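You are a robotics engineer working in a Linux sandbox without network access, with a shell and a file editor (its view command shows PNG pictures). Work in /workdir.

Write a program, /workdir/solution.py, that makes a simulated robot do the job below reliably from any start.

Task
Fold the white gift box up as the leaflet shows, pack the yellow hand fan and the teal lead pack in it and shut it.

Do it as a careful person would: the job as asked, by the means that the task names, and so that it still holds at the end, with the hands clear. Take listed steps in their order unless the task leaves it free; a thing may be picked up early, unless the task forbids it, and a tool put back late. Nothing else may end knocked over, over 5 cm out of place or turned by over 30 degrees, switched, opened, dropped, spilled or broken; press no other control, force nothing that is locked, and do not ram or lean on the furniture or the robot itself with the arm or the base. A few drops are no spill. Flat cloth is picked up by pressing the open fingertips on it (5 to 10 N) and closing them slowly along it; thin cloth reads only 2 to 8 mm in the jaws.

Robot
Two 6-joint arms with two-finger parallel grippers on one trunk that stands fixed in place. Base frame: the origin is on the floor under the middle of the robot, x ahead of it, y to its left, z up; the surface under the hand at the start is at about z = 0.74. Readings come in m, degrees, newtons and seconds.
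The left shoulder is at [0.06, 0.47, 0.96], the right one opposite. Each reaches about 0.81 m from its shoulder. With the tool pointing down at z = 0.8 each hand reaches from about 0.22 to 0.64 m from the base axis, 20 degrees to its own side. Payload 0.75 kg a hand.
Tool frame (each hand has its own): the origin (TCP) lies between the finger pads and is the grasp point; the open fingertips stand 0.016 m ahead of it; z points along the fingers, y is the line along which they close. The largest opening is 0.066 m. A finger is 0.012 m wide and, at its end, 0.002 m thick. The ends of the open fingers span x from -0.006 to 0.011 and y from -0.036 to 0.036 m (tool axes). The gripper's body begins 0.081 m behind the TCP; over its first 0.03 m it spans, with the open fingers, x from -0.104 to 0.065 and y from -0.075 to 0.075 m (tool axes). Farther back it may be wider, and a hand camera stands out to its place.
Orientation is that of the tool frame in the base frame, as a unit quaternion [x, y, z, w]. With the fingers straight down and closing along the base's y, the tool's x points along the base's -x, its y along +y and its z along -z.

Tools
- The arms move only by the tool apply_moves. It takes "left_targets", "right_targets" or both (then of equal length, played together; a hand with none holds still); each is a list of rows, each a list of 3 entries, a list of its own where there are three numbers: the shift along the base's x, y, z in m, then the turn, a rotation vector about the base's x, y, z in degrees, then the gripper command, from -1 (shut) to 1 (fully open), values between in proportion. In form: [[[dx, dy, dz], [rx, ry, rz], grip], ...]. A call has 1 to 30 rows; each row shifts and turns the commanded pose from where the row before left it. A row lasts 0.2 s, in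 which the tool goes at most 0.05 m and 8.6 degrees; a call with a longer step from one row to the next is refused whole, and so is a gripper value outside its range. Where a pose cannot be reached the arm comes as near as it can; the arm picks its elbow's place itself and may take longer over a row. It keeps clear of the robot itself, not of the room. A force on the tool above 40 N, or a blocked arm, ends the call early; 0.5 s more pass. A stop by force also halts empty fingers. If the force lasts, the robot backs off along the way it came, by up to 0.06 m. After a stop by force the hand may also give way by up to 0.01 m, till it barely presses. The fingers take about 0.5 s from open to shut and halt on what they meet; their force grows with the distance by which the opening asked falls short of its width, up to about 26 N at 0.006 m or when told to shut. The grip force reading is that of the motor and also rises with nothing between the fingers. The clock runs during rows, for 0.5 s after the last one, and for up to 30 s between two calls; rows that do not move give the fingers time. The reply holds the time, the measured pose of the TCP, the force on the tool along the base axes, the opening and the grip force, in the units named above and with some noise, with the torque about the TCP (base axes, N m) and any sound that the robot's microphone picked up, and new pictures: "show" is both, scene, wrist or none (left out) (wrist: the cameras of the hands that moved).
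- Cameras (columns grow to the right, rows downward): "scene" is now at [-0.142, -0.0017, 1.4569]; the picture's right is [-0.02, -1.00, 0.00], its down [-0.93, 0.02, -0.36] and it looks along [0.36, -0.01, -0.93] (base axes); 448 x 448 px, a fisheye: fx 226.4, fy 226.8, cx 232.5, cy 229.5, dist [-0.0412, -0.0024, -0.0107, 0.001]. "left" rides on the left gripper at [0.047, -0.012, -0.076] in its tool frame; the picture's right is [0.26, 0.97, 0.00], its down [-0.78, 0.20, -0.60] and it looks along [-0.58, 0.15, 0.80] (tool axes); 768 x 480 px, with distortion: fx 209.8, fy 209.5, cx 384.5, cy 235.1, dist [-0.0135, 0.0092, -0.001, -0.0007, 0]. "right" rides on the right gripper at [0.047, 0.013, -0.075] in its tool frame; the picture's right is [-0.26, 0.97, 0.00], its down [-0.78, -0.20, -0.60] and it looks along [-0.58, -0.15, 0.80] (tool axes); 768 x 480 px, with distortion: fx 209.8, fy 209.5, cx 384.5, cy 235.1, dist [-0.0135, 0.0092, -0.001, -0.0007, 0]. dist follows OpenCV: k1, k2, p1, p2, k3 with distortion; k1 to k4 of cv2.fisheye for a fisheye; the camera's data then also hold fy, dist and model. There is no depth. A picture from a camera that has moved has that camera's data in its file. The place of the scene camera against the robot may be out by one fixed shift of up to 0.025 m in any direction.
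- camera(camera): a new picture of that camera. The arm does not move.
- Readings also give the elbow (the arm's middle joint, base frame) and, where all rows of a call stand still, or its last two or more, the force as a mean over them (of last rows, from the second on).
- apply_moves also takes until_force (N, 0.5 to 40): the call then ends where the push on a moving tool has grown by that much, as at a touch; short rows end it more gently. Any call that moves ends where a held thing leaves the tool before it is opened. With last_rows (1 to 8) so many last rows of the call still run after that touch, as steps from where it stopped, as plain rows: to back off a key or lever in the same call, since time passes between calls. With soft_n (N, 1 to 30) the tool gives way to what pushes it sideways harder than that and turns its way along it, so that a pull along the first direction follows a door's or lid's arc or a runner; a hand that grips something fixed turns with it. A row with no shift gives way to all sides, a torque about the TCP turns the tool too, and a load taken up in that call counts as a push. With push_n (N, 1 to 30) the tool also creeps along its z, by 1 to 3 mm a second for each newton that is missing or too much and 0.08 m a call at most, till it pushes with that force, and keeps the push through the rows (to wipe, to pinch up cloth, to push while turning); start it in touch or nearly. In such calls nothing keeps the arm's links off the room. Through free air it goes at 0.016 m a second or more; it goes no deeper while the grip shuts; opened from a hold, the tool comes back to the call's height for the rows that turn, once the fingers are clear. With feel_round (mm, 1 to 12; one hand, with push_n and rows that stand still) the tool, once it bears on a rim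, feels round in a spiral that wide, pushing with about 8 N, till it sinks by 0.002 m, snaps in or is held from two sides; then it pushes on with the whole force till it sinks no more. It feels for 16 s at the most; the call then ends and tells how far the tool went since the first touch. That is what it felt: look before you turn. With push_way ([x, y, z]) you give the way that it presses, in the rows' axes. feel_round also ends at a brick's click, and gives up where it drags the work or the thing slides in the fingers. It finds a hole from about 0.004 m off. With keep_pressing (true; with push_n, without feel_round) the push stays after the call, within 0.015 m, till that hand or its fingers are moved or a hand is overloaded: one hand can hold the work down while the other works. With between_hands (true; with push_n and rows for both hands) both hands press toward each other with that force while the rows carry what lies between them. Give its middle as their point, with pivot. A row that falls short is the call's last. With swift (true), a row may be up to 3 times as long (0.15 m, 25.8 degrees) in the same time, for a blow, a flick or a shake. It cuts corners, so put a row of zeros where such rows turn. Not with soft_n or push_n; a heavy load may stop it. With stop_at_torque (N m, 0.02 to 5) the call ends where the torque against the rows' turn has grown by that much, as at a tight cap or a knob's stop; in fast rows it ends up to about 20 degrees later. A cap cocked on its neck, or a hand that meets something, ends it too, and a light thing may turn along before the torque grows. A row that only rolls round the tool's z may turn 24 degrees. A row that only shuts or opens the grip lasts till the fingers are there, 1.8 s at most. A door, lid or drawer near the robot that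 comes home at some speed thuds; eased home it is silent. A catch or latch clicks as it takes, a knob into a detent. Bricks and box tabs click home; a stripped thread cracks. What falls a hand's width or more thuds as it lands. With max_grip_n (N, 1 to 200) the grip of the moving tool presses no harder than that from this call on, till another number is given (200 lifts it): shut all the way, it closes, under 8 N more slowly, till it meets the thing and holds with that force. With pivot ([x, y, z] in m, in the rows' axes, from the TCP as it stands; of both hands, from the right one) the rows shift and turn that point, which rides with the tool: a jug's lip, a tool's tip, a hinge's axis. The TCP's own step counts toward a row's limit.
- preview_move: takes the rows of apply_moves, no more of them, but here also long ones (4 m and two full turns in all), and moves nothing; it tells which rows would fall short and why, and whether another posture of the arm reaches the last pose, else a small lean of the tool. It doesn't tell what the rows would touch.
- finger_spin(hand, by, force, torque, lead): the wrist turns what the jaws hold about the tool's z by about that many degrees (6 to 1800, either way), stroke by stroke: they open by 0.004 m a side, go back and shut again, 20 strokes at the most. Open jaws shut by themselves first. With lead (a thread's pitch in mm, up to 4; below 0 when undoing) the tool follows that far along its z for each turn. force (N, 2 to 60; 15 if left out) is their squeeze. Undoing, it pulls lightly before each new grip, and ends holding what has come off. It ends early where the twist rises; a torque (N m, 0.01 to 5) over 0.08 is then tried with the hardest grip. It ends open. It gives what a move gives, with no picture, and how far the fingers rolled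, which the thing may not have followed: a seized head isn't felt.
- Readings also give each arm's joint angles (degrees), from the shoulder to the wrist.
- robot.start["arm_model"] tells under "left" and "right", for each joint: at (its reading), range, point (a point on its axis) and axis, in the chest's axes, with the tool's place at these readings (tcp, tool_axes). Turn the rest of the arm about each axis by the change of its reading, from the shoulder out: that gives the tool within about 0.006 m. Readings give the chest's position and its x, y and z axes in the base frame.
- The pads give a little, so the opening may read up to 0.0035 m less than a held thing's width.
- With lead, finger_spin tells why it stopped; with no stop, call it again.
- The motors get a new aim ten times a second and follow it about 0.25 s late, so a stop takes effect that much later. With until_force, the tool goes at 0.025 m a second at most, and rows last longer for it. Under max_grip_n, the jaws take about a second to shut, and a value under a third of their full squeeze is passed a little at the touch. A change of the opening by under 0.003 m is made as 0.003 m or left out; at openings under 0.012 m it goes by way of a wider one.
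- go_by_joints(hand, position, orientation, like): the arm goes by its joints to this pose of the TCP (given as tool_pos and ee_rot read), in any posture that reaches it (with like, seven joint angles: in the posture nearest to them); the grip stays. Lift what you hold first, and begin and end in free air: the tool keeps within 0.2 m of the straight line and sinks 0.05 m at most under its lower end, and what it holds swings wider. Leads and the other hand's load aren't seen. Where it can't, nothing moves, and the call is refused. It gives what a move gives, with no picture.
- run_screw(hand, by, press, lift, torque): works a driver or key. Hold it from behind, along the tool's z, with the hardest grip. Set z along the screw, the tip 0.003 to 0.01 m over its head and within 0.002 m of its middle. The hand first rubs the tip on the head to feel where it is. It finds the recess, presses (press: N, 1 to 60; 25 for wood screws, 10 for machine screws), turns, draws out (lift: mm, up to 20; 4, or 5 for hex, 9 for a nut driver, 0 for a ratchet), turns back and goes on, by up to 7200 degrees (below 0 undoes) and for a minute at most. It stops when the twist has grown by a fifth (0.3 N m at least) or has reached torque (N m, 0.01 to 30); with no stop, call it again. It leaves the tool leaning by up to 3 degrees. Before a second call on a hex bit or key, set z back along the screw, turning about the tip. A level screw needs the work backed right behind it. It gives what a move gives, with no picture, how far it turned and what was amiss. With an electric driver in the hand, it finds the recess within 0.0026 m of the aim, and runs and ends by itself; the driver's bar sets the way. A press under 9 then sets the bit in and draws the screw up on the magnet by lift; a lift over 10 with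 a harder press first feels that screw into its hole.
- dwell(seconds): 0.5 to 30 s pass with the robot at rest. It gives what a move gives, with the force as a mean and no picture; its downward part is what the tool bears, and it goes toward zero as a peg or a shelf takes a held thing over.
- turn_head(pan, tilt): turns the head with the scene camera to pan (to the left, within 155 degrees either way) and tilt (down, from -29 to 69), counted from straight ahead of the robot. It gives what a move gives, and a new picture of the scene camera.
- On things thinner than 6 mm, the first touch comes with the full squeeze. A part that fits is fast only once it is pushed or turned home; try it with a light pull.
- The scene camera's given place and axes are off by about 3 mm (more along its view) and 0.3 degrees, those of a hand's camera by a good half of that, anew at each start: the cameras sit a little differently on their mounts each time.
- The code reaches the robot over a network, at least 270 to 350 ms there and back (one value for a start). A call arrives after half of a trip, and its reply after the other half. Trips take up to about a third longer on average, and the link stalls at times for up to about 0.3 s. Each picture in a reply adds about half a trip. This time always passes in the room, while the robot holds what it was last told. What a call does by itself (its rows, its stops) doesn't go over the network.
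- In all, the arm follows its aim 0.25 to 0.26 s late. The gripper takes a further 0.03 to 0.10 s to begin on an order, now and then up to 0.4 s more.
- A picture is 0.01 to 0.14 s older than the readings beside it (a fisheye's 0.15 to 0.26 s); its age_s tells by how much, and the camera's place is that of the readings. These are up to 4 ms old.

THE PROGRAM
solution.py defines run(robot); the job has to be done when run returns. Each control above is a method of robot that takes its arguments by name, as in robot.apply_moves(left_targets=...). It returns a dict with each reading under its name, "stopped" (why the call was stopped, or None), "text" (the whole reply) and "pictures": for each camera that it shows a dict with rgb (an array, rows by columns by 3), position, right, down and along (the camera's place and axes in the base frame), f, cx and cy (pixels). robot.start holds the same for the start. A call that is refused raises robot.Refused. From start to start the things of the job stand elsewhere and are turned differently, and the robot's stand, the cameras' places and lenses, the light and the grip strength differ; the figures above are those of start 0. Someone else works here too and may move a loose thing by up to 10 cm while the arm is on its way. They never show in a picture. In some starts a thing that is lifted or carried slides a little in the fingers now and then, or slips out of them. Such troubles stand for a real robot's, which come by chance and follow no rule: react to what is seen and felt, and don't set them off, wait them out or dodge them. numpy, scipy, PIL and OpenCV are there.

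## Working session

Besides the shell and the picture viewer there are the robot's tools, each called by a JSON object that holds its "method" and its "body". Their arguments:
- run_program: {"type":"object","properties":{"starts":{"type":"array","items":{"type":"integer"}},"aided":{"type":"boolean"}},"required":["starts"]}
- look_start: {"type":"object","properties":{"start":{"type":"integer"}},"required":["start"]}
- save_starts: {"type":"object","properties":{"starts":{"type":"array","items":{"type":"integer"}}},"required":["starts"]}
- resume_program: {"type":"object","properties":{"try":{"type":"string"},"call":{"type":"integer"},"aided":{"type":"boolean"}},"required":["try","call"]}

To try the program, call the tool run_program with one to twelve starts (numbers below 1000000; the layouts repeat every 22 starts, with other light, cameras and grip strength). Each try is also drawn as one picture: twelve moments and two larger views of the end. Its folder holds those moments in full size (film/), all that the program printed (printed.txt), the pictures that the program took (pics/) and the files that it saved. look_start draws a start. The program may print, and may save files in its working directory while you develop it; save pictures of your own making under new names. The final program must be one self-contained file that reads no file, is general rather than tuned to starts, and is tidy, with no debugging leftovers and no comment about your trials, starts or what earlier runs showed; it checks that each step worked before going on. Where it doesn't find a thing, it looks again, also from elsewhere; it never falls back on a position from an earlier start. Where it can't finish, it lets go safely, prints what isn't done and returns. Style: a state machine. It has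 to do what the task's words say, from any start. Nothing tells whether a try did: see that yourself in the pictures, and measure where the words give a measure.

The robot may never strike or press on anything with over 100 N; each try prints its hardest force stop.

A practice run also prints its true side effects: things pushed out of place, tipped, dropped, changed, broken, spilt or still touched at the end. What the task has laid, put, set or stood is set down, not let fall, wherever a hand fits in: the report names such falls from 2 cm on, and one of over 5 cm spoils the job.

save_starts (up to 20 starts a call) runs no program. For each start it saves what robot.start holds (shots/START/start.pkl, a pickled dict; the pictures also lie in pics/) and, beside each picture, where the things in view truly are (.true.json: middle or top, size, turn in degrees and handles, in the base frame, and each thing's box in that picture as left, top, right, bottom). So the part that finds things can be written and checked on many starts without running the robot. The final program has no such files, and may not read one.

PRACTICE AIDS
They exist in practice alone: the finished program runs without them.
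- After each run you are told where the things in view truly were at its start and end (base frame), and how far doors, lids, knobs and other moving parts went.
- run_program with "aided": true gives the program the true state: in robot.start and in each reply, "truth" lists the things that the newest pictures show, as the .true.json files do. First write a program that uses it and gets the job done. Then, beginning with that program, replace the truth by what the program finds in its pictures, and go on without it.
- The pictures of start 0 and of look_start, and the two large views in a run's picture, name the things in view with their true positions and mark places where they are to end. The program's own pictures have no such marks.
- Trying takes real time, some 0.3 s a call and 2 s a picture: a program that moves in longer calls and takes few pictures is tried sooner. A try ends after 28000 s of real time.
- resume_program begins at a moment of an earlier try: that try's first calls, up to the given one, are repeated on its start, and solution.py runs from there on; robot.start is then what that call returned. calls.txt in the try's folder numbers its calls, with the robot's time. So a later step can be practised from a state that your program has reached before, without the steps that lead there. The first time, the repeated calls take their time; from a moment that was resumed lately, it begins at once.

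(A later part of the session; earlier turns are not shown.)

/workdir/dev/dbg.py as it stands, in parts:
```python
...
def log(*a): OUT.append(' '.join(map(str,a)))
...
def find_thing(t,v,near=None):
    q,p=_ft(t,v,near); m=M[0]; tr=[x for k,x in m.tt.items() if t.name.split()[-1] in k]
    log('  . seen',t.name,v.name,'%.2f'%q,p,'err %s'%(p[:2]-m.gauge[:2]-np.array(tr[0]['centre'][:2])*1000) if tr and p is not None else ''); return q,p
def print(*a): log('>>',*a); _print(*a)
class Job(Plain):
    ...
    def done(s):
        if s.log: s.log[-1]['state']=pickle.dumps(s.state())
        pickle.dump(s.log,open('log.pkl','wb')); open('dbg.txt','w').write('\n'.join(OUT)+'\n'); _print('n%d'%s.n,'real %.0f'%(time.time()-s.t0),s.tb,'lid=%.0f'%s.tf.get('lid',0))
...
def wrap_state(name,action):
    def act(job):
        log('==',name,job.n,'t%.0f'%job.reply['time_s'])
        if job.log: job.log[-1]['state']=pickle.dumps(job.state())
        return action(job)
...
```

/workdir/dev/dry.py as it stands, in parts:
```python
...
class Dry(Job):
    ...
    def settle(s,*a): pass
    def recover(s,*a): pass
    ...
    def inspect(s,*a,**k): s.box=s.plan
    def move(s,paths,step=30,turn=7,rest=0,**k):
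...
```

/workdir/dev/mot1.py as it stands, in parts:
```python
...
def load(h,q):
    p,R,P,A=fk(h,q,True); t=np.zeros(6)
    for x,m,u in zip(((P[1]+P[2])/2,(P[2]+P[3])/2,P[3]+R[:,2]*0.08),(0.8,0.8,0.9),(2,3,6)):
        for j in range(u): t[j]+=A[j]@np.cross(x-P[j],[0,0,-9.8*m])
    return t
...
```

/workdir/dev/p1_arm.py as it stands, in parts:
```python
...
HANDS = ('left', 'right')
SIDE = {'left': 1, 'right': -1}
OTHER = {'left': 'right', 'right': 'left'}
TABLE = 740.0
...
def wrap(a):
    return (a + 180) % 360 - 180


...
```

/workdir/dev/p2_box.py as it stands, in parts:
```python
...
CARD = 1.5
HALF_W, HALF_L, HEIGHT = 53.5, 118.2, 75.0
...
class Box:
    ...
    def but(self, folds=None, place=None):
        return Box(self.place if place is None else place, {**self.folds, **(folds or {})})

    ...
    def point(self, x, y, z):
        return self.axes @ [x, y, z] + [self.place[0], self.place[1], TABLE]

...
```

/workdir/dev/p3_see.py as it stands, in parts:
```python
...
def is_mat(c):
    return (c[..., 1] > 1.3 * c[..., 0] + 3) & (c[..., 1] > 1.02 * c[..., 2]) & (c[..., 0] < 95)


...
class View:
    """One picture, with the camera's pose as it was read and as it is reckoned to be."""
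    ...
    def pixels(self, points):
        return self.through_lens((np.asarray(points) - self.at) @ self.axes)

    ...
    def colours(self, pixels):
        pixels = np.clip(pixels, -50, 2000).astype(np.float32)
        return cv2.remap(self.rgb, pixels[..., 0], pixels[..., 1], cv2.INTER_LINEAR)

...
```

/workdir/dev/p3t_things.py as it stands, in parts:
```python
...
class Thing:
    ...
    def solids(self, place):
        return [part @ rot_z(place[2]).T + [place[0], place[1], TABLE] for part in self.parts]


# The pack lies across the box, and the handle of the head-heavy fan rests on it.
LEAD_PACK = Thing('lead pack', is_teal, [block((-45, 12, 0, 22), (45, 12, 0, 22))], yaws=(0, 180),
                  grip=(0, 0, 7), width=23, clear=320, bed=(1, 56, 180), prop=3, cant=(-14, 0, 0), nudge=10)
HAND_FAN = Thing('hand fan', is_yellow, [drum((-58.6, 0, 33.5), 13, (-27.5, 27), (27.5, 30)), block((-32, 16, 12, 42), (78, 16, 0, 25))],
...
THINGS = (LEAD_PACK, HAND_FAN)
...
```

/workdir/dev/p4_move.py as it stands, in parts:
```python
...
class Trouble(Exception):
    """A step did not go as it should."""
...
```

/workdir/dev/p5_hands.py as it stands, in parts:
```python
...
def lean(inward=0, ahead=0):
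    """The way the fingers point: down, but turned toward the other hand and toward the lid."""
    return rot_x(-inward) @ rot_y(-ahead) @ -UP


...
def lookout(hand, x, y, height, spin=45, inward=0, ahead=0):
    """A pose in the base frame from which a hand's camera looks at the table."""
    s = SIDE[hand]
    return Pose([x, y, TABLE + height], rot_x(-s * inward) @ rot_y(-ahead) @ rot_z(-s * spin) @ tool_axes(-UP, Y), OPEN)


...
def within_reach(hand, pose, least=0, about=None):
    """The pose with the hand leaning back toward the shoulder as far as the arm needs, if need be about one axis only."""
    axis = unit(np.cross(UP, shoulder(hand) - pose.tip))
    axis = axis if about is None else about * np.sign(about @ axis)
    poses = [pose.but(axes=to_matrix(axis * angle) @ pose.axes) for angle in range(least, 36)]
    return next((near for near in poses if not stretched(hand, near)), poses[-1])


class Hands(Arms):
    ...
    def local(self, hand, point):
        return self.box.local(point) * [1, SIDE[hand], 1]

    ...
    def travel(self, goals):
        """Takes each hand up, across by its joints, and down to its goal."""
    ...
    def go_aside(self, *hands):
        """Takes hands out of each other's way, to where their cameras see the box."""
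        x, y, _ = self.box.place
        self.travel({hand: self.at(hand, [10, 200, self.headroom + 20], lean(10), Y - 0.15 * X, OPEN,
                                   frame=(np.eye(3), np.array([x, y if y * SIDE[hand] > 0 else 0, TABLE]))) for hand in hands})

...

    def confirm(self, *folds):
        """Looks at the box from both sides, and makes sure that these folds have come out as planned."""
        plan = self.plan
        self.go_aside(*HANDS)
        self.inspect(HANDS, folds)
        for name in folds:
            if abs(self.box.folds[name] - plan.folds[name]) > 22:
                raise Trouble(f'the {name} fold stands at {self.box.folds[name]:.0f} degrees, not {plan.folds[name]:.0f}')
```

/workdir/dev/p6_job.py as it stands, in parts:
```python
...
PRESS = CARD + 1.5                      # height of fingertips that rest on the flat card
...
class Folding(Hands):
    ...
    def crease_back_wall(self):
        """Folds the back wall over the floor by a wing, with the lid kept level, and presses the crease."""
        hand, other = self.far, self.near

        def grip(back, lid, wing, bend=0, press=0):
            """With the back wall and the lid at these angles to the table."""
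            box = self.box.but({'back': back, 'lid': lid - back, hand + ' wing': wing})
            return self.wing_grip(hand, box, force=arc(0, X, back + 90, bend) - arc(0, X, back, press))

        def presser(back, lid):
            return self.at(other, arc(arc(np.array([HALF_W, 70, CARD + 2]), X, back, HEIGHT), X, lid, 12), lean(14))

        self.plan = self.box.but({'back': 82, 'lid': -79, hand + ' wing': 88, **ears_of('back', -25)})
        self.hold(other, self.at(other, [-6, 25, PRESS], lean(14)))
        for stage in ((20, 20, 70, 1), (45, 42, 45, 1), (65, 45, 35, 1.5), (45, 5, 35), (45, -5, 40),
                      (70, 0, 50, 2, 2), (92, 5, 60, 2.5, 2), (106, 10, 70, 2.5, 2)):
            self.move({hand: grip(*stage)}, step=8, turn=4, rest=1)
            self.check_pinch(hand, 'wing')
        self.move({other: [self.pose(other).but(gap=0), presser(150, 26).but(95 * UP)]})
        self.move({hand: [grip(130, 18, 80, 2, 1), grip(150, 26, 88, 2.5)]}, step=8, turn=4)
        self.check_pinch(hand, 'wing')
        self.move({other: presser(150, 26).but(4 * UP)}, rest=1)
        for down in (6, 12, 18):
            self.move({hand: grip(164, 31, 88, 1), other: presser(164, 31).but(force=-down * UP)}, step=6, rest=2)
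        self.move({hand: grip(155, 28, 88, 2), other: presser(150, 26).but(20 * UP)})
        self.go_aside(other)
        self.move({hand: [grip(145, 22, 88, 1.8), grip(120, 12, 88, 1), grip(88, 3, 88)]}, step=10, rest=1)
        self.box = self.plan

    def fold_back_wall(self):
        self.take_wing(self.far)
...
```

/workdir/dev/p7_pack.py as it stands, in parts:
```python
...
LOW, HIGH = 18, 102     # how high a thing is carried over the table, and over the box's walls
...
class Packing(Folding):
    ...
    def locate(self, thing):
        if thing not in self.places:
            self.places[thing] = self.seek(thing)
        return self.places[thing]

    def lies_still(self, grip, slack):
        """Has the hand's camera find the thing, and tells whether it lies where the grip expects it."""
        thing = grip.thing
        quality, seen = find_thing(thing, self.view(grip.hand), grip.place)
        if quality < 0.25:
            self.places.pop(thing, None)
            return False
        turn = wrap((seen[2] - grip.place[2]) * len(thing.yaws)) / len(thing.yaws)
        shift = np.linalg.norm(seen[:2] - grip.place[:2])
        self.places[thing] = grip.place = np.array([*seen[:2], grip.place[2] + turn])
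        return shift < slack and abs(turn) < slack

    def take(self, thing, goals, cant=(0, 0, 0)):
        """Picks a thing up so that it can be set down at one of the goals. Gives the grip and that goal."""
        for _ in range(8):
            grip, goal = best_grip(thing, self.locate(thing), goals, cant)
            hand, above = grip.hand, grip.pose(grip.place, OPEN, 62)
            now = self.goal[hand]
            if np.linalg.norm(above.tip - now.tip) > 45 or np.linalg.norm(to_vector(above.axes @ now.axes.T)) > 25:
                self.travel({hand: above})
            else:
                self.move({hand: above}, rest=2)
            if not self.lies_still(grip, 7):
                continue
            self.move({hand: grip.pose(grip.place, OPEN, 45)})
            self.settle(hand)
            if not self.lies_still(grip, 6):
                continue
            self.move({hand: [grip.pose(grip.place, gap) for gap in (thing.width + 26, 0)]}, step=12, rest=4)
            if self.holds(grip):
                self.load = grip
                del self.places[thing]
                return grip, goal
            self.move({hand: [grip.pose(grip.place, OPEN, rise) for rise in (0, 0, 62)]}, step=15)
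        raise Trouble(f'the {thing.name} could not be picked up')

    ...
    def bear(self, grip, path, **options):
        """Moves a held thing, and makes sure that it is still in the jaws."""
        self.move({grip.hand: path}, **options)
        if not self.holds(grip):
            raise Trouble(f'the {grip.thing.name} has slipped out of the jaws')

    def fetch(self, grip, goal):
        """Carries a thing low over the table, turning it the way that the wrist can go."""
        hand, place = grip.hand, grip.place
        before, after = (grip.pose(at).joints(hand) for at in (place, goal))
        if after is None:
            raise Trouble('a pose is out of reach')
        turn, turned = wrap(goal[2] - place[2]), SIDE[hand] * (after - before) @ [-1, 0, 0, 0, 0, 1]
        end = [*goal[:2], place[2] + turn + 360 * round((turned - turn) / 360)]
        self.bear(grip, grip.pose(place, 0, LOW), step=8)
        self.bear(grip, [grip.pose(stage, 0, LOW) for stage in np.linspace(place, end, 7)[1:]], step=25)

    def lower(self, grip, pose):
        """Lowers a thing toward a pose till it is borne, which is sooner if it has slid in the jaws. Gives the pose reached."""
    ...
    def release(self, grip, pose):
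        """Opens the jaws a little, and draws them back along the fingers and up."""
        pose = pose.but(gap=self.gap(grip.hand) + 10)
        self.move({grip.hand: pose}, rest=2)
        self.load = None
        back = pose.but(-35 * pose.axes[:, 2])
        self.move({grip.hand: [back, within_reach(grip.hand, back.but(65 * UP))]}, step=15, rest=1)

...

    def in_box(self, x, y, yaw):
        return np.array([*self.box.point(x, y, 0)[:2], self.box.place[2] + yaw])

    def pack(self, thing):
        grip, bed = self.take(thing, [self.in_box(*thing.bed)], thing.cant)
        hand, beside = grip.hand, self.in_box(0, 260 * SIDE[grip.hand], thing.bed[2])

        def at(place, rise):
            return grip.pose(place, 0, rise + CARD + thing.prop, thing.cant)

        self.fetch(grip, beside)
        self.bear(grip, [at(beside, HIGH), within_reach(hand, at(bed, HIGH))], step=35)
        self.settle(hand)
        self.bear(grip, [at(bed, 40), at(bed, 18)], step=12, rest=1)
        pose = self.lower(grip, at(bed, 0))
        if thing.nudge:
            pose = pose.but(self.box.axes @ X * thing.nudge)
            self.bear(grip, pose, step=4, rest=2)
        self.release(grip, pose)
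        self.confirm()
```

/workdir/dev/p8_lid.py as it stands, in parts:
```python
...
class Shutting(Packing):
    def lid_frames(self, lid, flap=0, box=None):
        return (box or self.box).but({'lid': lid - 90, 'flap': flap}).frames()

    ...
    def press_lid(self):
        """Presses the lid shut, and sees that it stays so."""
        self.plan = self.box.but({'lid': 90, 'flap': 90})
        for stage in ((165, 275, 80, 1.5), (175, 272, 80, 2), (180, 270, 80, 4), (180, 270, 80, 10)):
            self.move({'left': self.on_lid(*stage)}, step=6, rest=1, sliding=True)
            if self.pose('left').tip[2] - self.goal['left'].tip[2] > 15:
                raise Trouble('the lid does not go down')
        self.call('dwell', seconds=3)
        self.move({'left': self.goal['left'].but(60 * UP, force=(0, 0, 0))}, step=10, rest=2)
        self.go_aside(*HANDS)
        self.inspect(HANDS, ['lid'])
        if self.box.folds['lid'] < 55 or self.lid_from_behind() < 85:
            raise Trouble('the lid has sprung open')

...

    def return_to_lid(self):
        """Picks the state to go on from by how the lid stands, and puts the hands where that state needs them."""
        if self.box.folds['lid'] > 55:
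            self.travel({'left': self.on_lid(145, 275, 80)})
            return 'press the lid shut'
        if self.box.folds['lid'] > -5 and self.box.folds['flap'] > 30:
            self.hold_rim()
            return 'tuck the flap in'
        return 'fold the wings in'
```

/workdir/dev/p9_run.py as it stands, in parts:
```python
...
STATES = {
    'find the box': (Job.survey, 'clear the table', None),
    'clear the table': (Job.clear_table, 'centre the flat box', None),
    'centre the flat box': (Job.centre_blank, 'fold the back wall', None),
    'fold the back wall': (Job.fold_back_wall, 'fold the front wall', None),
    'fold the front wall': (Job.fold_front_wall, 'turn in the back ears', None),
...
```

```bash
cd /workdir && cat > dev/t17.py <<'E'
import pickle,sys,glob
for f in sorted(glob.glob('/workdir/dev/p[1-9]*_*.py')): exec(open(f).read())
np.set_printoptions(precision=0,suppress=True,linewidth=200)
ims=[]
for r in sorted(glob.glob('/workdir/runs/079_*')):
    L=pickle.load(open(f'{r}/log.pkl','rb')); k=0; out=[]
    for i,l in enumerate(L):
        if l['tag'].startswith('confirm<pack') and l['r']['pictures']:
            c=list(l['r']['pictures'])[0]; thing=THINGS[k//2]; k+=1
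            v=View(c,l['r']); v.locate(l['error'][c]); t=[x for n,x in l['tt'].items() if thing.name.split()[-1] in n][0]
            tr=np.array([t['centre'][0]*1000,t['centre'][1]*1000,t['yaw']])+l['gauge']
            q,p=find_thing(thing,v,tr)
            out.append('%s %.2f %s'%(c[0],q,'' if p is None else np.r_[(p-tr)[:2],wrap((p-tr)[2]*len(thing.yaws))/len(thing.yaws)]))
            if r[-2:]=='44': ims.append(np.asarray(l['r']['pictures'][c]['rgb'])[:200,:400] if c=='left' else np.asarray(l['r']['pictures'][c]['rgb'])[:200,368:])
    print(r[-2:],' | '.join(out))
cv2.imwrite('/workdir/v.png',np.vstack([np.hstack(ims[:2]),np.hstack(ims[2:])])[...,::-1])
E
python3 dev/t17.py
```

```text
44 l 0.50 [  0. -12.   1.] | r 0.43 [-2.  5.  1.] | l 0.52 [ 3. -7. -0.] | r 0.74 [ 1. 10. -1.]
45 l 0.56 [  1. -14.  -2.] | r 0.36 [ 1.  4. 12.] | l 0.59 [ 2. -7. -1.] | r 0.78 [ 3.  8. -2.]
46 l 0.61 [-0. -8.  2.] | r 0.45 [16.  5.  1.] | l 0.62 [ 2. -4. -1.] | r 0.77 [ 2. 15. -3.]
47 l 0.62 [  1. -12.   1.] | r 0.34 [-1.  8.  9.] | l 0.60 [ 3. -7.  0.] | r 0.72 [ 4. 15. -1.]
48 l 0.59 [ -2. -10.  -0.] | r 0.37 [-3.  8.  4.] | l 0.65 [ 1. -3. -1.] | r 0.79 [ 1.  8. -1.]
49 l 0.55 [ 1. -3.  0.] | r 0.41 [21. 12. 12.] | l 0.70 [ 2. -5. -0.] | r 0.73 [ 5.  7. -1.]
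50 l 0.63 [ -0. -12.  -0.] | r 0.42 [8. 7. 3.] | l 0.68 [ 2. -5. -0.] | r 0.77 [ 2. 16. -0.]
51 l 0.63 [  1. -13.   0.] | r 0.34 [-2.  6.  3.] | l 0.60 [ 4. -3. -1.] | r 0.78 [ 2. 10. -2.]
52 l 0.58 [  1. -11.   0.] | r 0.40 [9. 9. 2.] | l 0.62 [ 3. -2.  0.] | r 0.78 [ 2.  8. -1.]
53 l 0.63 [ -0. -10.  -1.] | r 0.36 [-1.  5.  5.] | l 0.49 [ 3. -5. -2.] | r 0.74 [ 3. 21. -3.]
54 l 0.63 [ -1. -11.   1.] | r 0.42 [22. 12.  7.] | l 0.59 [ 2. -7.  0.] | r 0.78 [ 4. 12. -1.]
55 l 0.64 [ -1. -13.   0.] | r 0.44 [21. 10.  5.] | l 0.62 [ 1. -8. -1.] | r 0.77 [ 2. 16. -1.]
```

View /workdir/v.png

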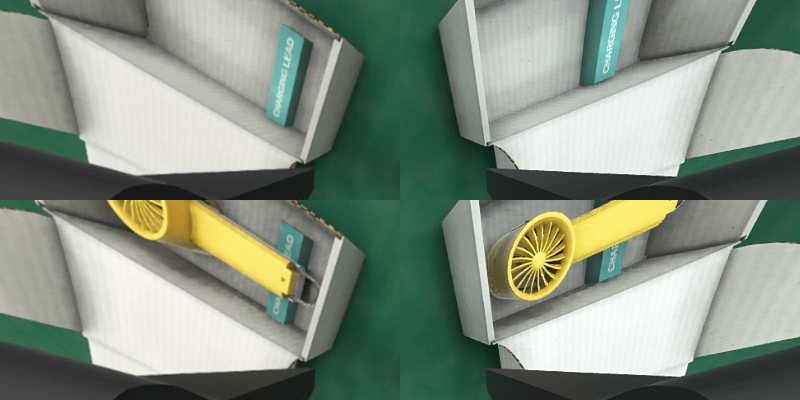

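```bash
cd /workdir && python3 - <<'E'
def sub(p,old,new):
    s=open(p).read(); assert s.count(old)==1,(p,old,s.count(old)); open(p,'w').write(s.replace(old,new))
p='dev/p8_lid.py'; s=open(p).read()
old=s[s.index("        if self.box.folds['lid'] < 55 or self.lid_from"):s.index("    def return_to_lid")]
sub(p,old,'''        if self.box.folds['lid'] < 55 or not self.lid_lies_flat():
            raise Trouble('the lid has sprung open')

    def lid_lies_flat(self):
        """Looks from behind the box whether the mat shows where a lid that is 4 degrees ajar would hide it."""
        x, y, _ = self.box.place
        self.travel({'left': within_reach('left', lookout('left', x + 60, y + 75, 130, 150))})
        view = self.view('left')
        self.go_aside('left')
        R, t = self.lid_frames(176)['lid']
        edge = np.linspace([233, -80, 0], [233, 40, 0], 30) @ R.T + t
        return is_mat(view.colours(view.pixels(edge)[None])).mean() > 0.5

''')
p='dev/p5_hands.py'; s=open(p).read()
old=s[s.index("    def confirm(self"):]
sub(p,old,'''    def verify(self, cameras, *folds):
        """Makes sure that these folds have come out as planned."""
        plan = self.plan
        self.inspect(cameras, folds)
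        for name in folds:
            if abs(self.box.folds[name] - plan.folds[name]) > 22:
                raise Trouble(f'the {name} fold stands at {self.box.folds[name]:.0f} degrees, not {plan.folds[name]:.0f}')

    def confirm(self, *folds):
        """Takes both hands aside, and verifies the box from there."""
        self.go_aside(*HANDS)
        self.verify(HANDS, *folds)
''')
p='dev/p6_job.py'
sub(p,"self.plan = self.box.but({'back': 82, 'lid': -79,","self.plan = creased = self.box.but({'back': 82, 'lid': -79,")
sub(p,"self.at(other, [-6, 25, PRESS], lean(14))","self.at(other, [-16, 25, PRESS], lean(14))")
sub(p,"(106, 10, 70, 2.5, 2)):","(114, 13, 73, 2.5, 3)):")
sub(p,"grip(88, 3, 88)]}, step=10, rest=1)\n        self.box = self.plan\n","grip(88, 3, 88)]}, step=10, rest=1)\n        self.verify([other], 'back', 'lid')\n        self.box = self.plan = creased\n")
p='dev/p7_pack.py'; s=open(p).read()
sub(p,"            self.move({hand: [grip.pose(grip.place, gap) for gap in (thing.width + 26, 0)]}, step=12, rest=4)\n",
"            room = 16 if self.inside(grip.place) else 26\n            self.move({hand: [grip.pose(grip.place, gap) for gap in (thing.width + room, 0)]}, step=12, rest=4)\n")
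sub(p,'''    def fetch(self, grip, goal):
        """Carries a thing low over the table, turning it the way that the wrist can go."""''','''    def fetch(self, grip, goal, rise=LOW):
        """Carries a thing level over the table, turning it the way that the wrist can go."""''')
sub(p,"        self.bear(grip, grip.pose(place, 0, LOW), step=8)\n        self.bear(grip, [grip.pose(stage, 0, LOW) for stage in np.linspace(place, end, 7)[1:]], step=25)",
"        self.bear(grip, grip.pose(place, 0, rise), step=8)\n        self.bear(grip, [within_reach(hand, grip.pose(stage, 0, rise)) for stage in np.linspace(place, end, 7)[1:]], step=25)")
s=open(p).read()
old=s[s.index("    def in_box(self"):]
sub(p,old,'''    def in_box(self, x, y, yaw):
        return np.array([*self.box.point(x, y, 0)[:2], self.box.place[2] + yaw])

    def inside(self, place, margin=0):
        return (np.abs(self.box.local([*place[:2], TABLE])[:2]) < np.add([HALF_W, HALF_L], margin)).all()

    def bedded(self, thing):
        """Whether the thing is seen in the box, about where it belongs, and clear of the flap's way."""
        bed = self.in_box(*thing.bed)
        quality, place = max((find_thing(thing, self.view(hand), bed) for hand in HANDS), key=lambda find: find[0])
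        if quality < 0.25:
            return False
        room = self.box.local(np.vstack(thing.solids(place)))[:, 0].min() + HALF_W
        return np.linalg.norm(place[:2] - bed[:2]) < 40 and abs(thing.turn(bed, place)) < 25 and room > 4

    def lay(self, thing):
        """Takes a thing from wherever it lies, and sets it down on its bed in the box."""
        grip, _ = self.take(thing, [self.in_box(*thing.bed)], thing.cant)
        hand = grip.hand
        self.inspect([OTHER[hand]])
        bed, beside = self.in_box(*thing.bed), self.in_box(0, 260 * SIDE[hand], thing.bed[2])

        def at(place, rise):
            return grip.pose(place, 0, rise + CARD + thing.prop, thing.cant)

        if self.inside(grip.place, (400, 90)):
            self.fetch(grip, bed, HIGH)
        else:
            self.fetch(grip, beside)
            self.bear(grip, at(beside, HIGH), step=35)
        self.bear(grip, within_reach(hand, at(bed, HIGH)), step=35)
        self.settle(hand)
        self.bear(grip, [at(bed, 40), at(bed, 18)], step=12, rest=1)
        pose = self.lower(grip, at(bed, 0))
        if thing.nudge:
            pose = pose.but(self.box.axes @ X * thing.nudge)
            self.bear(grip, pose, step=4, rest=2)
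        self.release(grip, pose)
        self.confirm()

    def pack(self, thing):
        """Lays a thing in the box, a second time if it lies badly. One that has slipped onto its bed is left there."""
        for _ in range(2):
            if thing not in self.places and self.bedded(thing):
                return
            self.lay(thing)
        if not self.inside(self.locate(thing)):
            raise Trouble(f'the {thing.name} is not in the box')
        self.go_aside(*HANDS)
''')
sub(p,"        turn = wrap((seen[2] - grip.place[2]) * len(thing.yaws)) / len(thing.yaws)\n","        turn = thing.turn(grip.place, seen)\n")
sub('dev/p3t_things.py',"""for part in self.parts]
""","""for part in self.parts]

    def turn(self, start, end):
        \"\"\"The least turn that makes the thing at one place look as it does at the other.\"\"\"
        return wrap((end[2] - start[2]) * len(self.yaws)) / len(self.yaws)
""")
E
cat dev/dry.py
```

```text
"""dry.py x,y,yaw|all step,step [eyes] [moves] : kinematic dry run, reports reach and clearance, draws the end pose of moves"""
import sys,os
exec(open(os.path.dirname(os.path.abspath(__file__))+'/viewer.py').read().split("if __name__")[0])
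for f in('p5_hands','p6_job','p7_pack','p8_lid','p9_run'): exec(open(f'{D}/{f}.py').read())
np.set_printoptions(precision=0,suppress=True,linewidth=200)
exec('def caller'+open(D+'/dbg.py').read().split('def caller')[1].split('OUT=')[0])
LAY=[(365,-142,-29),(305,-15,-31),(312,18,4),(331,29,-7),(338,-105,30),(341,78,-24),(259,34,-14),(337,9,-9),(296,-35,-16),(299,-58,-15),(323,2,-30),(291,80,13),(318,58,-6),(332,-47,0),(254,22,5),(297,-46,2),(283,-63,-4),(281,18,-10),(287,-13,-6),(329,-56,24),(282,-70,-24),(286,-5,-23)]
TH=[((522,285,-55),(353,-448,29)),((439,250,139),(326,-320,-145)),((448,446,-15),(440,-285,-155)),((549,343,13),(421,-259,108)),((510,328,47),(312,-442,-11)),((553,484,107),(510,-275,-106)),((428,422,74),(420,-283,80)),((540,305,-92),(391,-346,-88)),((388,401,90),(542,-295,-152)),((451,248,-67),(295,-485,-116)),((339,397,154),(363,-354,-33)),((433,377,113),(486,-211,34)),((437,383,13),(570,-195,61)),((507,245,-12),(480,-331,77)),((250,371,147),(374,-389,-11)),((504,304,-79),(413,-484,146)),((380,341,-58),(405,-329,-14)),((514,338,-45),(490,-234,69)),((450,432,-149),(424,-341,107)),((431,339,126),(320,-406,152)),((406,406,-71),(278,-391,-70)),((312,425,110),(352,-410,-48))]
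class Dry(Job):
    def __init__(s,place):
        s.box=s.plan=Box(place); s.clicks=0; s.ims=[]; s.t=0; s.n=0; s.eyes=''; s.only=None; s.shape=None; s.mute=False; s.places={}; s.latched=set(); s.creased=set(); s.load=None
        s.near,s.far=sorted(HANDS,key=lambda h:np.linalg.norm(s.wing_grip(h,s.box).tip-shoulder(h)))
        s.goal={h:lookout(h,310,SIDE[h]*130+np.clip(place[1],-60,60),110,50,30) for h in HANDS}; s.q={h:s.goal[h].joints(h) for h in HANDS}
        s.reply={'text':'click','stopped':None}
    def pose(s,h): return s.goal[h]
    def settle(s,*a): pass
    def recover(s,*a): pass
    def view(s,c): return s
    def seek(s,t):
        for x,y,spin in((330,380,0),(380,160,0),(460,480,45),(330,300,90))[:int(os.environ.get('S',1))]: s.travel({h:lookout(h,x,y*k,230,spin) for h,k in SIDE.items()})
        return s.true[t]
    def lies_still(s,*a): return True
    def holds(s,*a): return True
    def roof_angles(s): return 135,120
    def gap(s,h): return max(s.goal[h].gap,9)
    def call(s,*a,**k): pass
    def look(s,*a,**k): pass
    def inspect(s,*a,**k): s.box=s.plan
    def move(s,paths,step=30,turn=7,rest=0,**k):
        tag=caller(); s.n+=1; s.clicks+=1; W={}; free='travel' in tag or 'let_go' in tag; s.shape=None if free else s.plan if 0 else None
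        paths={h:p if isinstance(p,list) else [p] for h,p in paths.items()}
        B=box_solids(s.shape if s.shape and not free else s.box)
        for i in range(max(map(len,paths.values()))):
            legs={h:(s.goal[h],p[min(i,len(p)-1)]) for h,p in paths.items()}
            n=1+int(max(max(np.linalg.norm(b.tip-a.tip)/step,np.linalg.norm(to_vector(b.axes@a.axes.T))/turn) for a,b in legs.values())); s.t+=n*.2
            for j in range(1,n+1):
                for h,(a,b) in legs.items():
                    s.goal[h]=a.toward(b,j/n); q=s.goal[h].joints(h,s.q[h])
                    if q is None: W[h+' UNREACH']=s.goal[h].tip; continue
                    if (q<JOINT_MIN).any() or (q>JOINT_MAX).any() or np.abs(q-s.q[h]).max()>60: W[h+' LIMIT']=q.round()
                    if q[4]<15: W[h+' singular']=min(W.get(h+' singular',99),round(q[4]))
                    if q[2]<30: W[h+' stretched']=round(q[2])
                    s.q[h]=q
                if (j==n or j%3==0) and not s.mute:
                    S={h:hand_solids(s.goal[h],h) for h in HANDS}
                    hits=[('L'+a,'R'+b,d) for a,b,d in near(S['left'],S['right'],24)]
                    for h in paths:
                        hits+=[(h[0]+a,b,d) for a,b,d in near(S[h],ROOM,22) if not(b=='table' and(a[0]=='f' or d>12))]
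                        if free: hits+=[(h[0]+a,b,d) for a,b,d in near(S[h],B,3) if not(a[0]=='f' and b=='floor')]
                    for a,b,d in hits: W[a+'/'+b]=min(W.get(a+'/'+b,99),d)
        s.t+=0.9+rest*.2
        for h in HANDS if not s.mute else():
            for a,b,d in near(hand_solids(s.goal[h],h),B,5):
                if os.environ.get('F') and(a[0]!='f' or a=='fore'): W[h[0]+a+'/'+b]=d
        if W and not s.mute: print(' ',s.n,tag,str(W).replace("'",'').replace('array',''))
        if(s.only is None and not free) or s.n in(s.only or()): s.ims+=[draw(s.shape if s.shape and not free else s.box,s.goal,s.box.axes@EYES[e],text='%d %s'%(s.n,tag),size=(260,240),scale=.6) for e in s.eyes if not s.mute]
        if free: s.shape=None
        return True
if __name__=='__main__':
    a=sys.argv[1]
    for place in LAY if a=='all' else [LAY[int(i)] for i in a.split(',')]:
        m=Dry(place); m.true=dict(zip((HAND_FAN,LEAD_PACK),np.array(TH[LAY.index(place)],float))); m.eyes=sys.argv[3] if len(sys.argv)>3 else ''; print(LAY.index(place),place)
        if len(sys.argv)>4: m.only=list(map(int,sys.argv[4:]))
        names=still_to_do('clear the table'); loud=sys.argv[2].split(',')
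        for k,name in enumerate(names):
            m.mute=not any(w in name for w in loud); STATES[name][0](m)
            if not any(w in n for w in loud for n in names[k+1:]): break
    print('time',round(m.t))
    if m.ims: sheet(m.ims,5 if len(m.eyes)==1 else 6 if len(m.eyes)==3 else 4)
```

```bash
cd /workdir && sed -i "s/    def lies_still(s,\*a): return True/    def lies_still(s,*a): return True\n    def bedded(s,*a): return True\n    def lid_lies_flat(s): return True\n    def verify(s,*a): s.box=s.plan/" dev/dry.py && sed -i "s/^        log('==',name,job.n/        job.now=name; log('==',name,job.n/" dev/dbg.py && cat > dev/inj.py <<'E'
LAY=[(365,-142),(305,-15),(312,18),(331,29),(338,-105),(341,78),(259,34),(337,9),(296,-35),(299,-58),(323,2),(291,80),(318,58),(332,-47),(254,22),(297,-46),(283,-63),(281,18),(287,-13),(329,-56),(282,-70),(286,-5)]
def install(m,plans):
    k=int(np.argmin([np.hypot(x-m.tb[0],y-m.tb[1]) for x,y in LAY])); todo=[list(p) for p in plans.get(k,[])]; log('layout',k,todo)
    def hook(s,control,a):
        for p in todo:
            state,tag,n,what=p
            if n<0 or state not in getattr(s,'now','') or not s.tag.startswith(tag) or control!='apply_moves': continue
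            p[2]-=1
            if n: continue
            log('@@ INJECT',s.n,p)
            if what=='T':
                s.hook=None; s.recover(HANDS); s.hook=hook; raise Trouble('injected')
            if what[0]=='drop':
                for key in a:
                    if key.endswith('targets'):
                        for row in a[key][int(what[1]*len(a[key])):]: row[2]=0.7
                        a[key]+=[[[0,0,0],[0,0,0],g] for g in (0.7,0.7,-1,-1,-1)][:30-len(a[key])]
    m.hook=hook
    for p in todo:
        if p[3][0]=='shift':
            p[2]=-1; name=[n for n in STATES if p[0] in n][0]; act,*r=STATES[name]
            def shifted(job,act=act,p=p,done=[]):
                if not done: done.append(1); log('@@ INJECT',job.n,p); job.box=job.plan=job.box.but(place=job.box.place+p[3][1])
                return act(job)
            STATES[name]=(shifted,*r)
E
(cat dev/inj.py; cat <<'E'
def body(m):
    install(m,{
    12:[('centre','carry',0,'T'),('back wall','crease_bac',3,'T'),('lead','bear<lay',2,('drop',0))],
    13:[('back wall','crease_bac',10,'T'),('hand fan','bear<lay',2,('drop',0)),('swing','swing_lid',4,'T')],
    14:[('front wall','fold_front',0,'T'),('lead','bear<lay',1,('drop',0)),('tuck','tuck_flap',5,'T')],
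    15:[('back ears','turn_in_ea',1,'T'),('hand fan','bear<lay',1,('drop',0)),('wings','fold_wings',1,'T')],
    16:[('in the front ears','turn_in_ea',3,'T'),('lead','bear<lay',1,('drop',0.6)),('tuck','tuck_flap',11,'T')],
    17:[('left side','crease_sid',1,'T'),('hand fan','bear<lay',1,('drop',0.55))],
    18:[('left side','roll_side',0,'T'),('hand fan','bear<lower',0,('drop',0)),('wings','unclamp',0,'T')],
    19:[('left side','seat_side',0,'T'),('swing','swing_lid',7,'T')],
    20:[('right side','seat_side',0,'T'),('hand fan','bear<fetch',1,('drop',0.5)),('press','press_lid',1,'T')],
    21:[('centre','',0,('shift',[50,-60,12])),('left side','',0,('shift',[-20,70,-10]))],
    0:[('front wall','',0,('shift',[-10,-80,10])),('wings','',0,('shift',[-20,-50,8]))],
    1:[('back ears','',0,('shift',[-15,60,-10])),('lead','',0,('shift',[0,70,10]))],
    })
E
) > dev/b3.py; dev/dall 0,6,14 "back wall,pack" ; ./mr b3
```

```text
0 (365, -142, -29)
  45 crease_bac<fold_back_ {left singular: 15}
  63 carry<fold_back_ {left stretched: 29}
6 (259, 34, -14)
  55 crease_bac<fold_back_ {left singular: 15}
  73 carry<fold_back_ {left stretched: 29}
14 (254, 22, 5)
  45 crease_bac<fold_back_ {right singular: 15}
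  63 carry<fold_back_ {right stretched: 29}
```

```bash
cd /workdir; ls; ls dev; wc -l dev/p*_*.py solution.py; cat dev/b3.py; cat dev/inj.py
```

```text
__pycache__
all_left.png
all_scene.png
dev
dev_bak_065
dev_bak_072
dev_bak_075
dev_bak_079
geo.py
mk
mr
pics
runs
shots
solution.py
start0
tab.py
v.png
aim.py
an1.py
an10.py
an11.py
an12.py
an2.py
an3.py
an4.py
an5.py
an6.py
an7.py
an8.py
an9.py
b1.py
b2.py
b3.py
b4.py
b5.py
b6.py
b7.py
b8.py
beds.py
dall
dbg.py
drift.py
dry.py
e1.py
e2.py
e3.py
e4.py
e5.py
e6.py
ft.py
inj.py
kin.py
lg.py
mot0.py
mot1.py
ov.py
p1_arm.py
p2_box.py
p3_see.py
p3t_things.py
p4_move.py
p5_hands.py
p6_job.py
p7_pack.py
p8_lid.py
p9_run.py
roof.py
scoops.py
sec
sheet.py
slide.py
st.py
state.py
summ.py
t1.py
t10.py
t11.py
t12.py
t13.py
t14.py
t15.py
t16.py
t17.py
t2.py
t3.py
t4.py
t5.py
t6.py
t7.py
t8.py
t9.py
tr.py
viewer.py
vis.py
x0.py
x1.py
x2.py
x3.py
x4.py
x5.py
   125 dev/p1_arm.py
   122 dev/p2_box.py
   284 dev/p3_see.py
   112 dev/p3t_things.py
   179 dev/p4_move.py
   170 dev/p5_hands.py
   295 dev/p6_job.py
   205 dev/p7_pack.py
   149 dev/p8_lid.py
    88 dev/p9_run.py
  1873 solution.py
  3602 total
LAY=[(365,-142),(305,-15),(312,18),(331,29),(338,-105),(341,78),(259,34),(337,9),(296,-35),(299,-58),(323,2),(291,80),(318,58),(332,-47),(254,22),(297,-46),(283,-63),(281,18),(287,-13),(329,-56),(282,-70),(286,-5)]
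def install(m,plans):
    k=int(np.argmin([np.hypot(x-m.tb[0],y-m.tb[1]) for x,y in LAY])); todo=[list(p) for p in plans.get(k,[])]; log('layout',k,todo)
    def hook(s,control,a):
        for p in todo:
            state,tag,n,what=p
            if n<0 or state not in getattr(s,'now','') or not s.tag.startswith(tag) or control!='apply_moves': continue
            p[2]-=1
            if n: continue
            log('@@ INJECT',s.n,p)
            if what=='T':
                s.hook=None; s.recover(HANDS); s.hook=hook; raise Trouble('injected')
            if what[0]=='drop':
                for key in a:
                    if key.endswith('targets'):
                        for row in a[key][int(what[1]*len(a[key])):]: row[2]=0.7
                        a[key]+=[[[0,0,0],[0,0,0],g] for g in (0.7,0.7,-1,-1,-1)][:30-len(a[key])]
    m.hook=hook
    for p in todo:
        if p[3][0]=='shift':
            p[2]=-1; name=[n for n in STATES if p[0] in n][0]; act,*r=STATES[name]
            def shifted(job,act=act,p=p,done=[]):
                if not done: done.append(1); log('@@ INJECT',job.n,p); job.box=job.plan=job.box.but(place=job.box.place+p[3][1])
                return act(job)
            STATES[name]=(shifted,*r)
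def body(m):
    install(m,{
    12:[('centre','carry',0,'T'),('back wall','crease_bac',3,'T'),('lead','bear<lay',2,('drop',0))],
    13:[('back wall','crease_bac',10,'T'),('hand fan','bear<lay',2,('drop',0)),('swing','swing_lid',4,'T')],
    14:[('front wall','fold_front',0,'T'),('lead','bear<lay',1,('drop',0)),('tuck','tuck_flap',5,'T')],
    15:[('back ears','turn_in_ea',1,'T'),('hand fan','bear<lay',1,('drop',0)),('wings','fold_wings',1,'T')],
    16:[('in the front ears','turn_in_ea',3,'T'),('lead','bear<lay',1,('drop',0.6)),('tuck','tuck_flap',11,'T')],
    17:[('left side','crease_sid',1,'T'),('hand fan','bear<lay',1,('drop',0.55))],
    18:[('left side','roll_side',0,'T'),('hand fan','bear<lower',0,('drop',0)),('wings','unclamp',0,'T')],
    19:[('left side','seat_side',0,'T'),('swing','swing_lid',7,'T')],
    20:[('right side','seat_side',0,'T'),('hand fan','bear<fetch',1,('drop',0.5)),('press','press_lid',1,'T')],
    21:[('centre','',0,('shift',[50,-60,12])),('left side','',0,('shift',[-20,70,-10]))],
    0:[('front wall','',0,('shift',[-10,-80,10])),('wings','',0,('shift',[-20,-50,8]))],
    1:[('back ears','',0,('shift',[-15,60,-10])),('lead','',0,('shift',[0,70,10]))],
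    })
LAY=[(365,-142),(305,-15),(312,18),(331,29),(338,-105),(341,78),(259,34),(337,9),(296,-35),(299,-58),(323,2),(291,80),(318,58),(332,-47),(254,22),(297,-46),(283,-63),(281,18),(287,-13),(329,-56),(282,-70),(286,-5)]
def install(m,plans):
    k=int(np.argmin([np.hypot(x-m.tb[0],y-m.tb[1]) for x,y in LAY])); todo=[list(p) for p in plans.get(k,[])]; log('layout',k,todo)
    def hook(s,control,a):
        for p in todo:
            state,tag,n,what=p
            if n<0 or state not in getattr(s,'now','') or not s.tag.startswith(tag) or control!='apply_moves': continue
            p[2]-=1
            if n: continue
            log('@@ INJECT',s.n,p)
            if what=='T':
                s.hook=None; s.recover(HANDS); s.hook=hook; raise Trouble('injected')
            if what[0]=='drop':
                for key in a:
                    if key.endswith('targets'):
                        for row in a[key][int(what[1]*len(a[key])):]: row[2]=0.7
                        a[key]+=[[[0,0,0],[0,0,0],g] for g in (0.7,0.7,-1,-1,-1)][:30-len(a[key])]
    m.hook=hook
    for p in todo:
        if p[3][0]=='shift':
            p[2]=-1; name=[n for n in STATES if p[0] in n][0]; act,*r=STATES[name]
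            def shifted(job,act=act,p=p,done=[]):
                if not done: done.append(1); log('@@ INJECT',job.n,p); job.box=job.plan=job.box.but(place=job.box.place+p[3][1])
                return act(job)
            STATES[name]=(shifted,*r)
```

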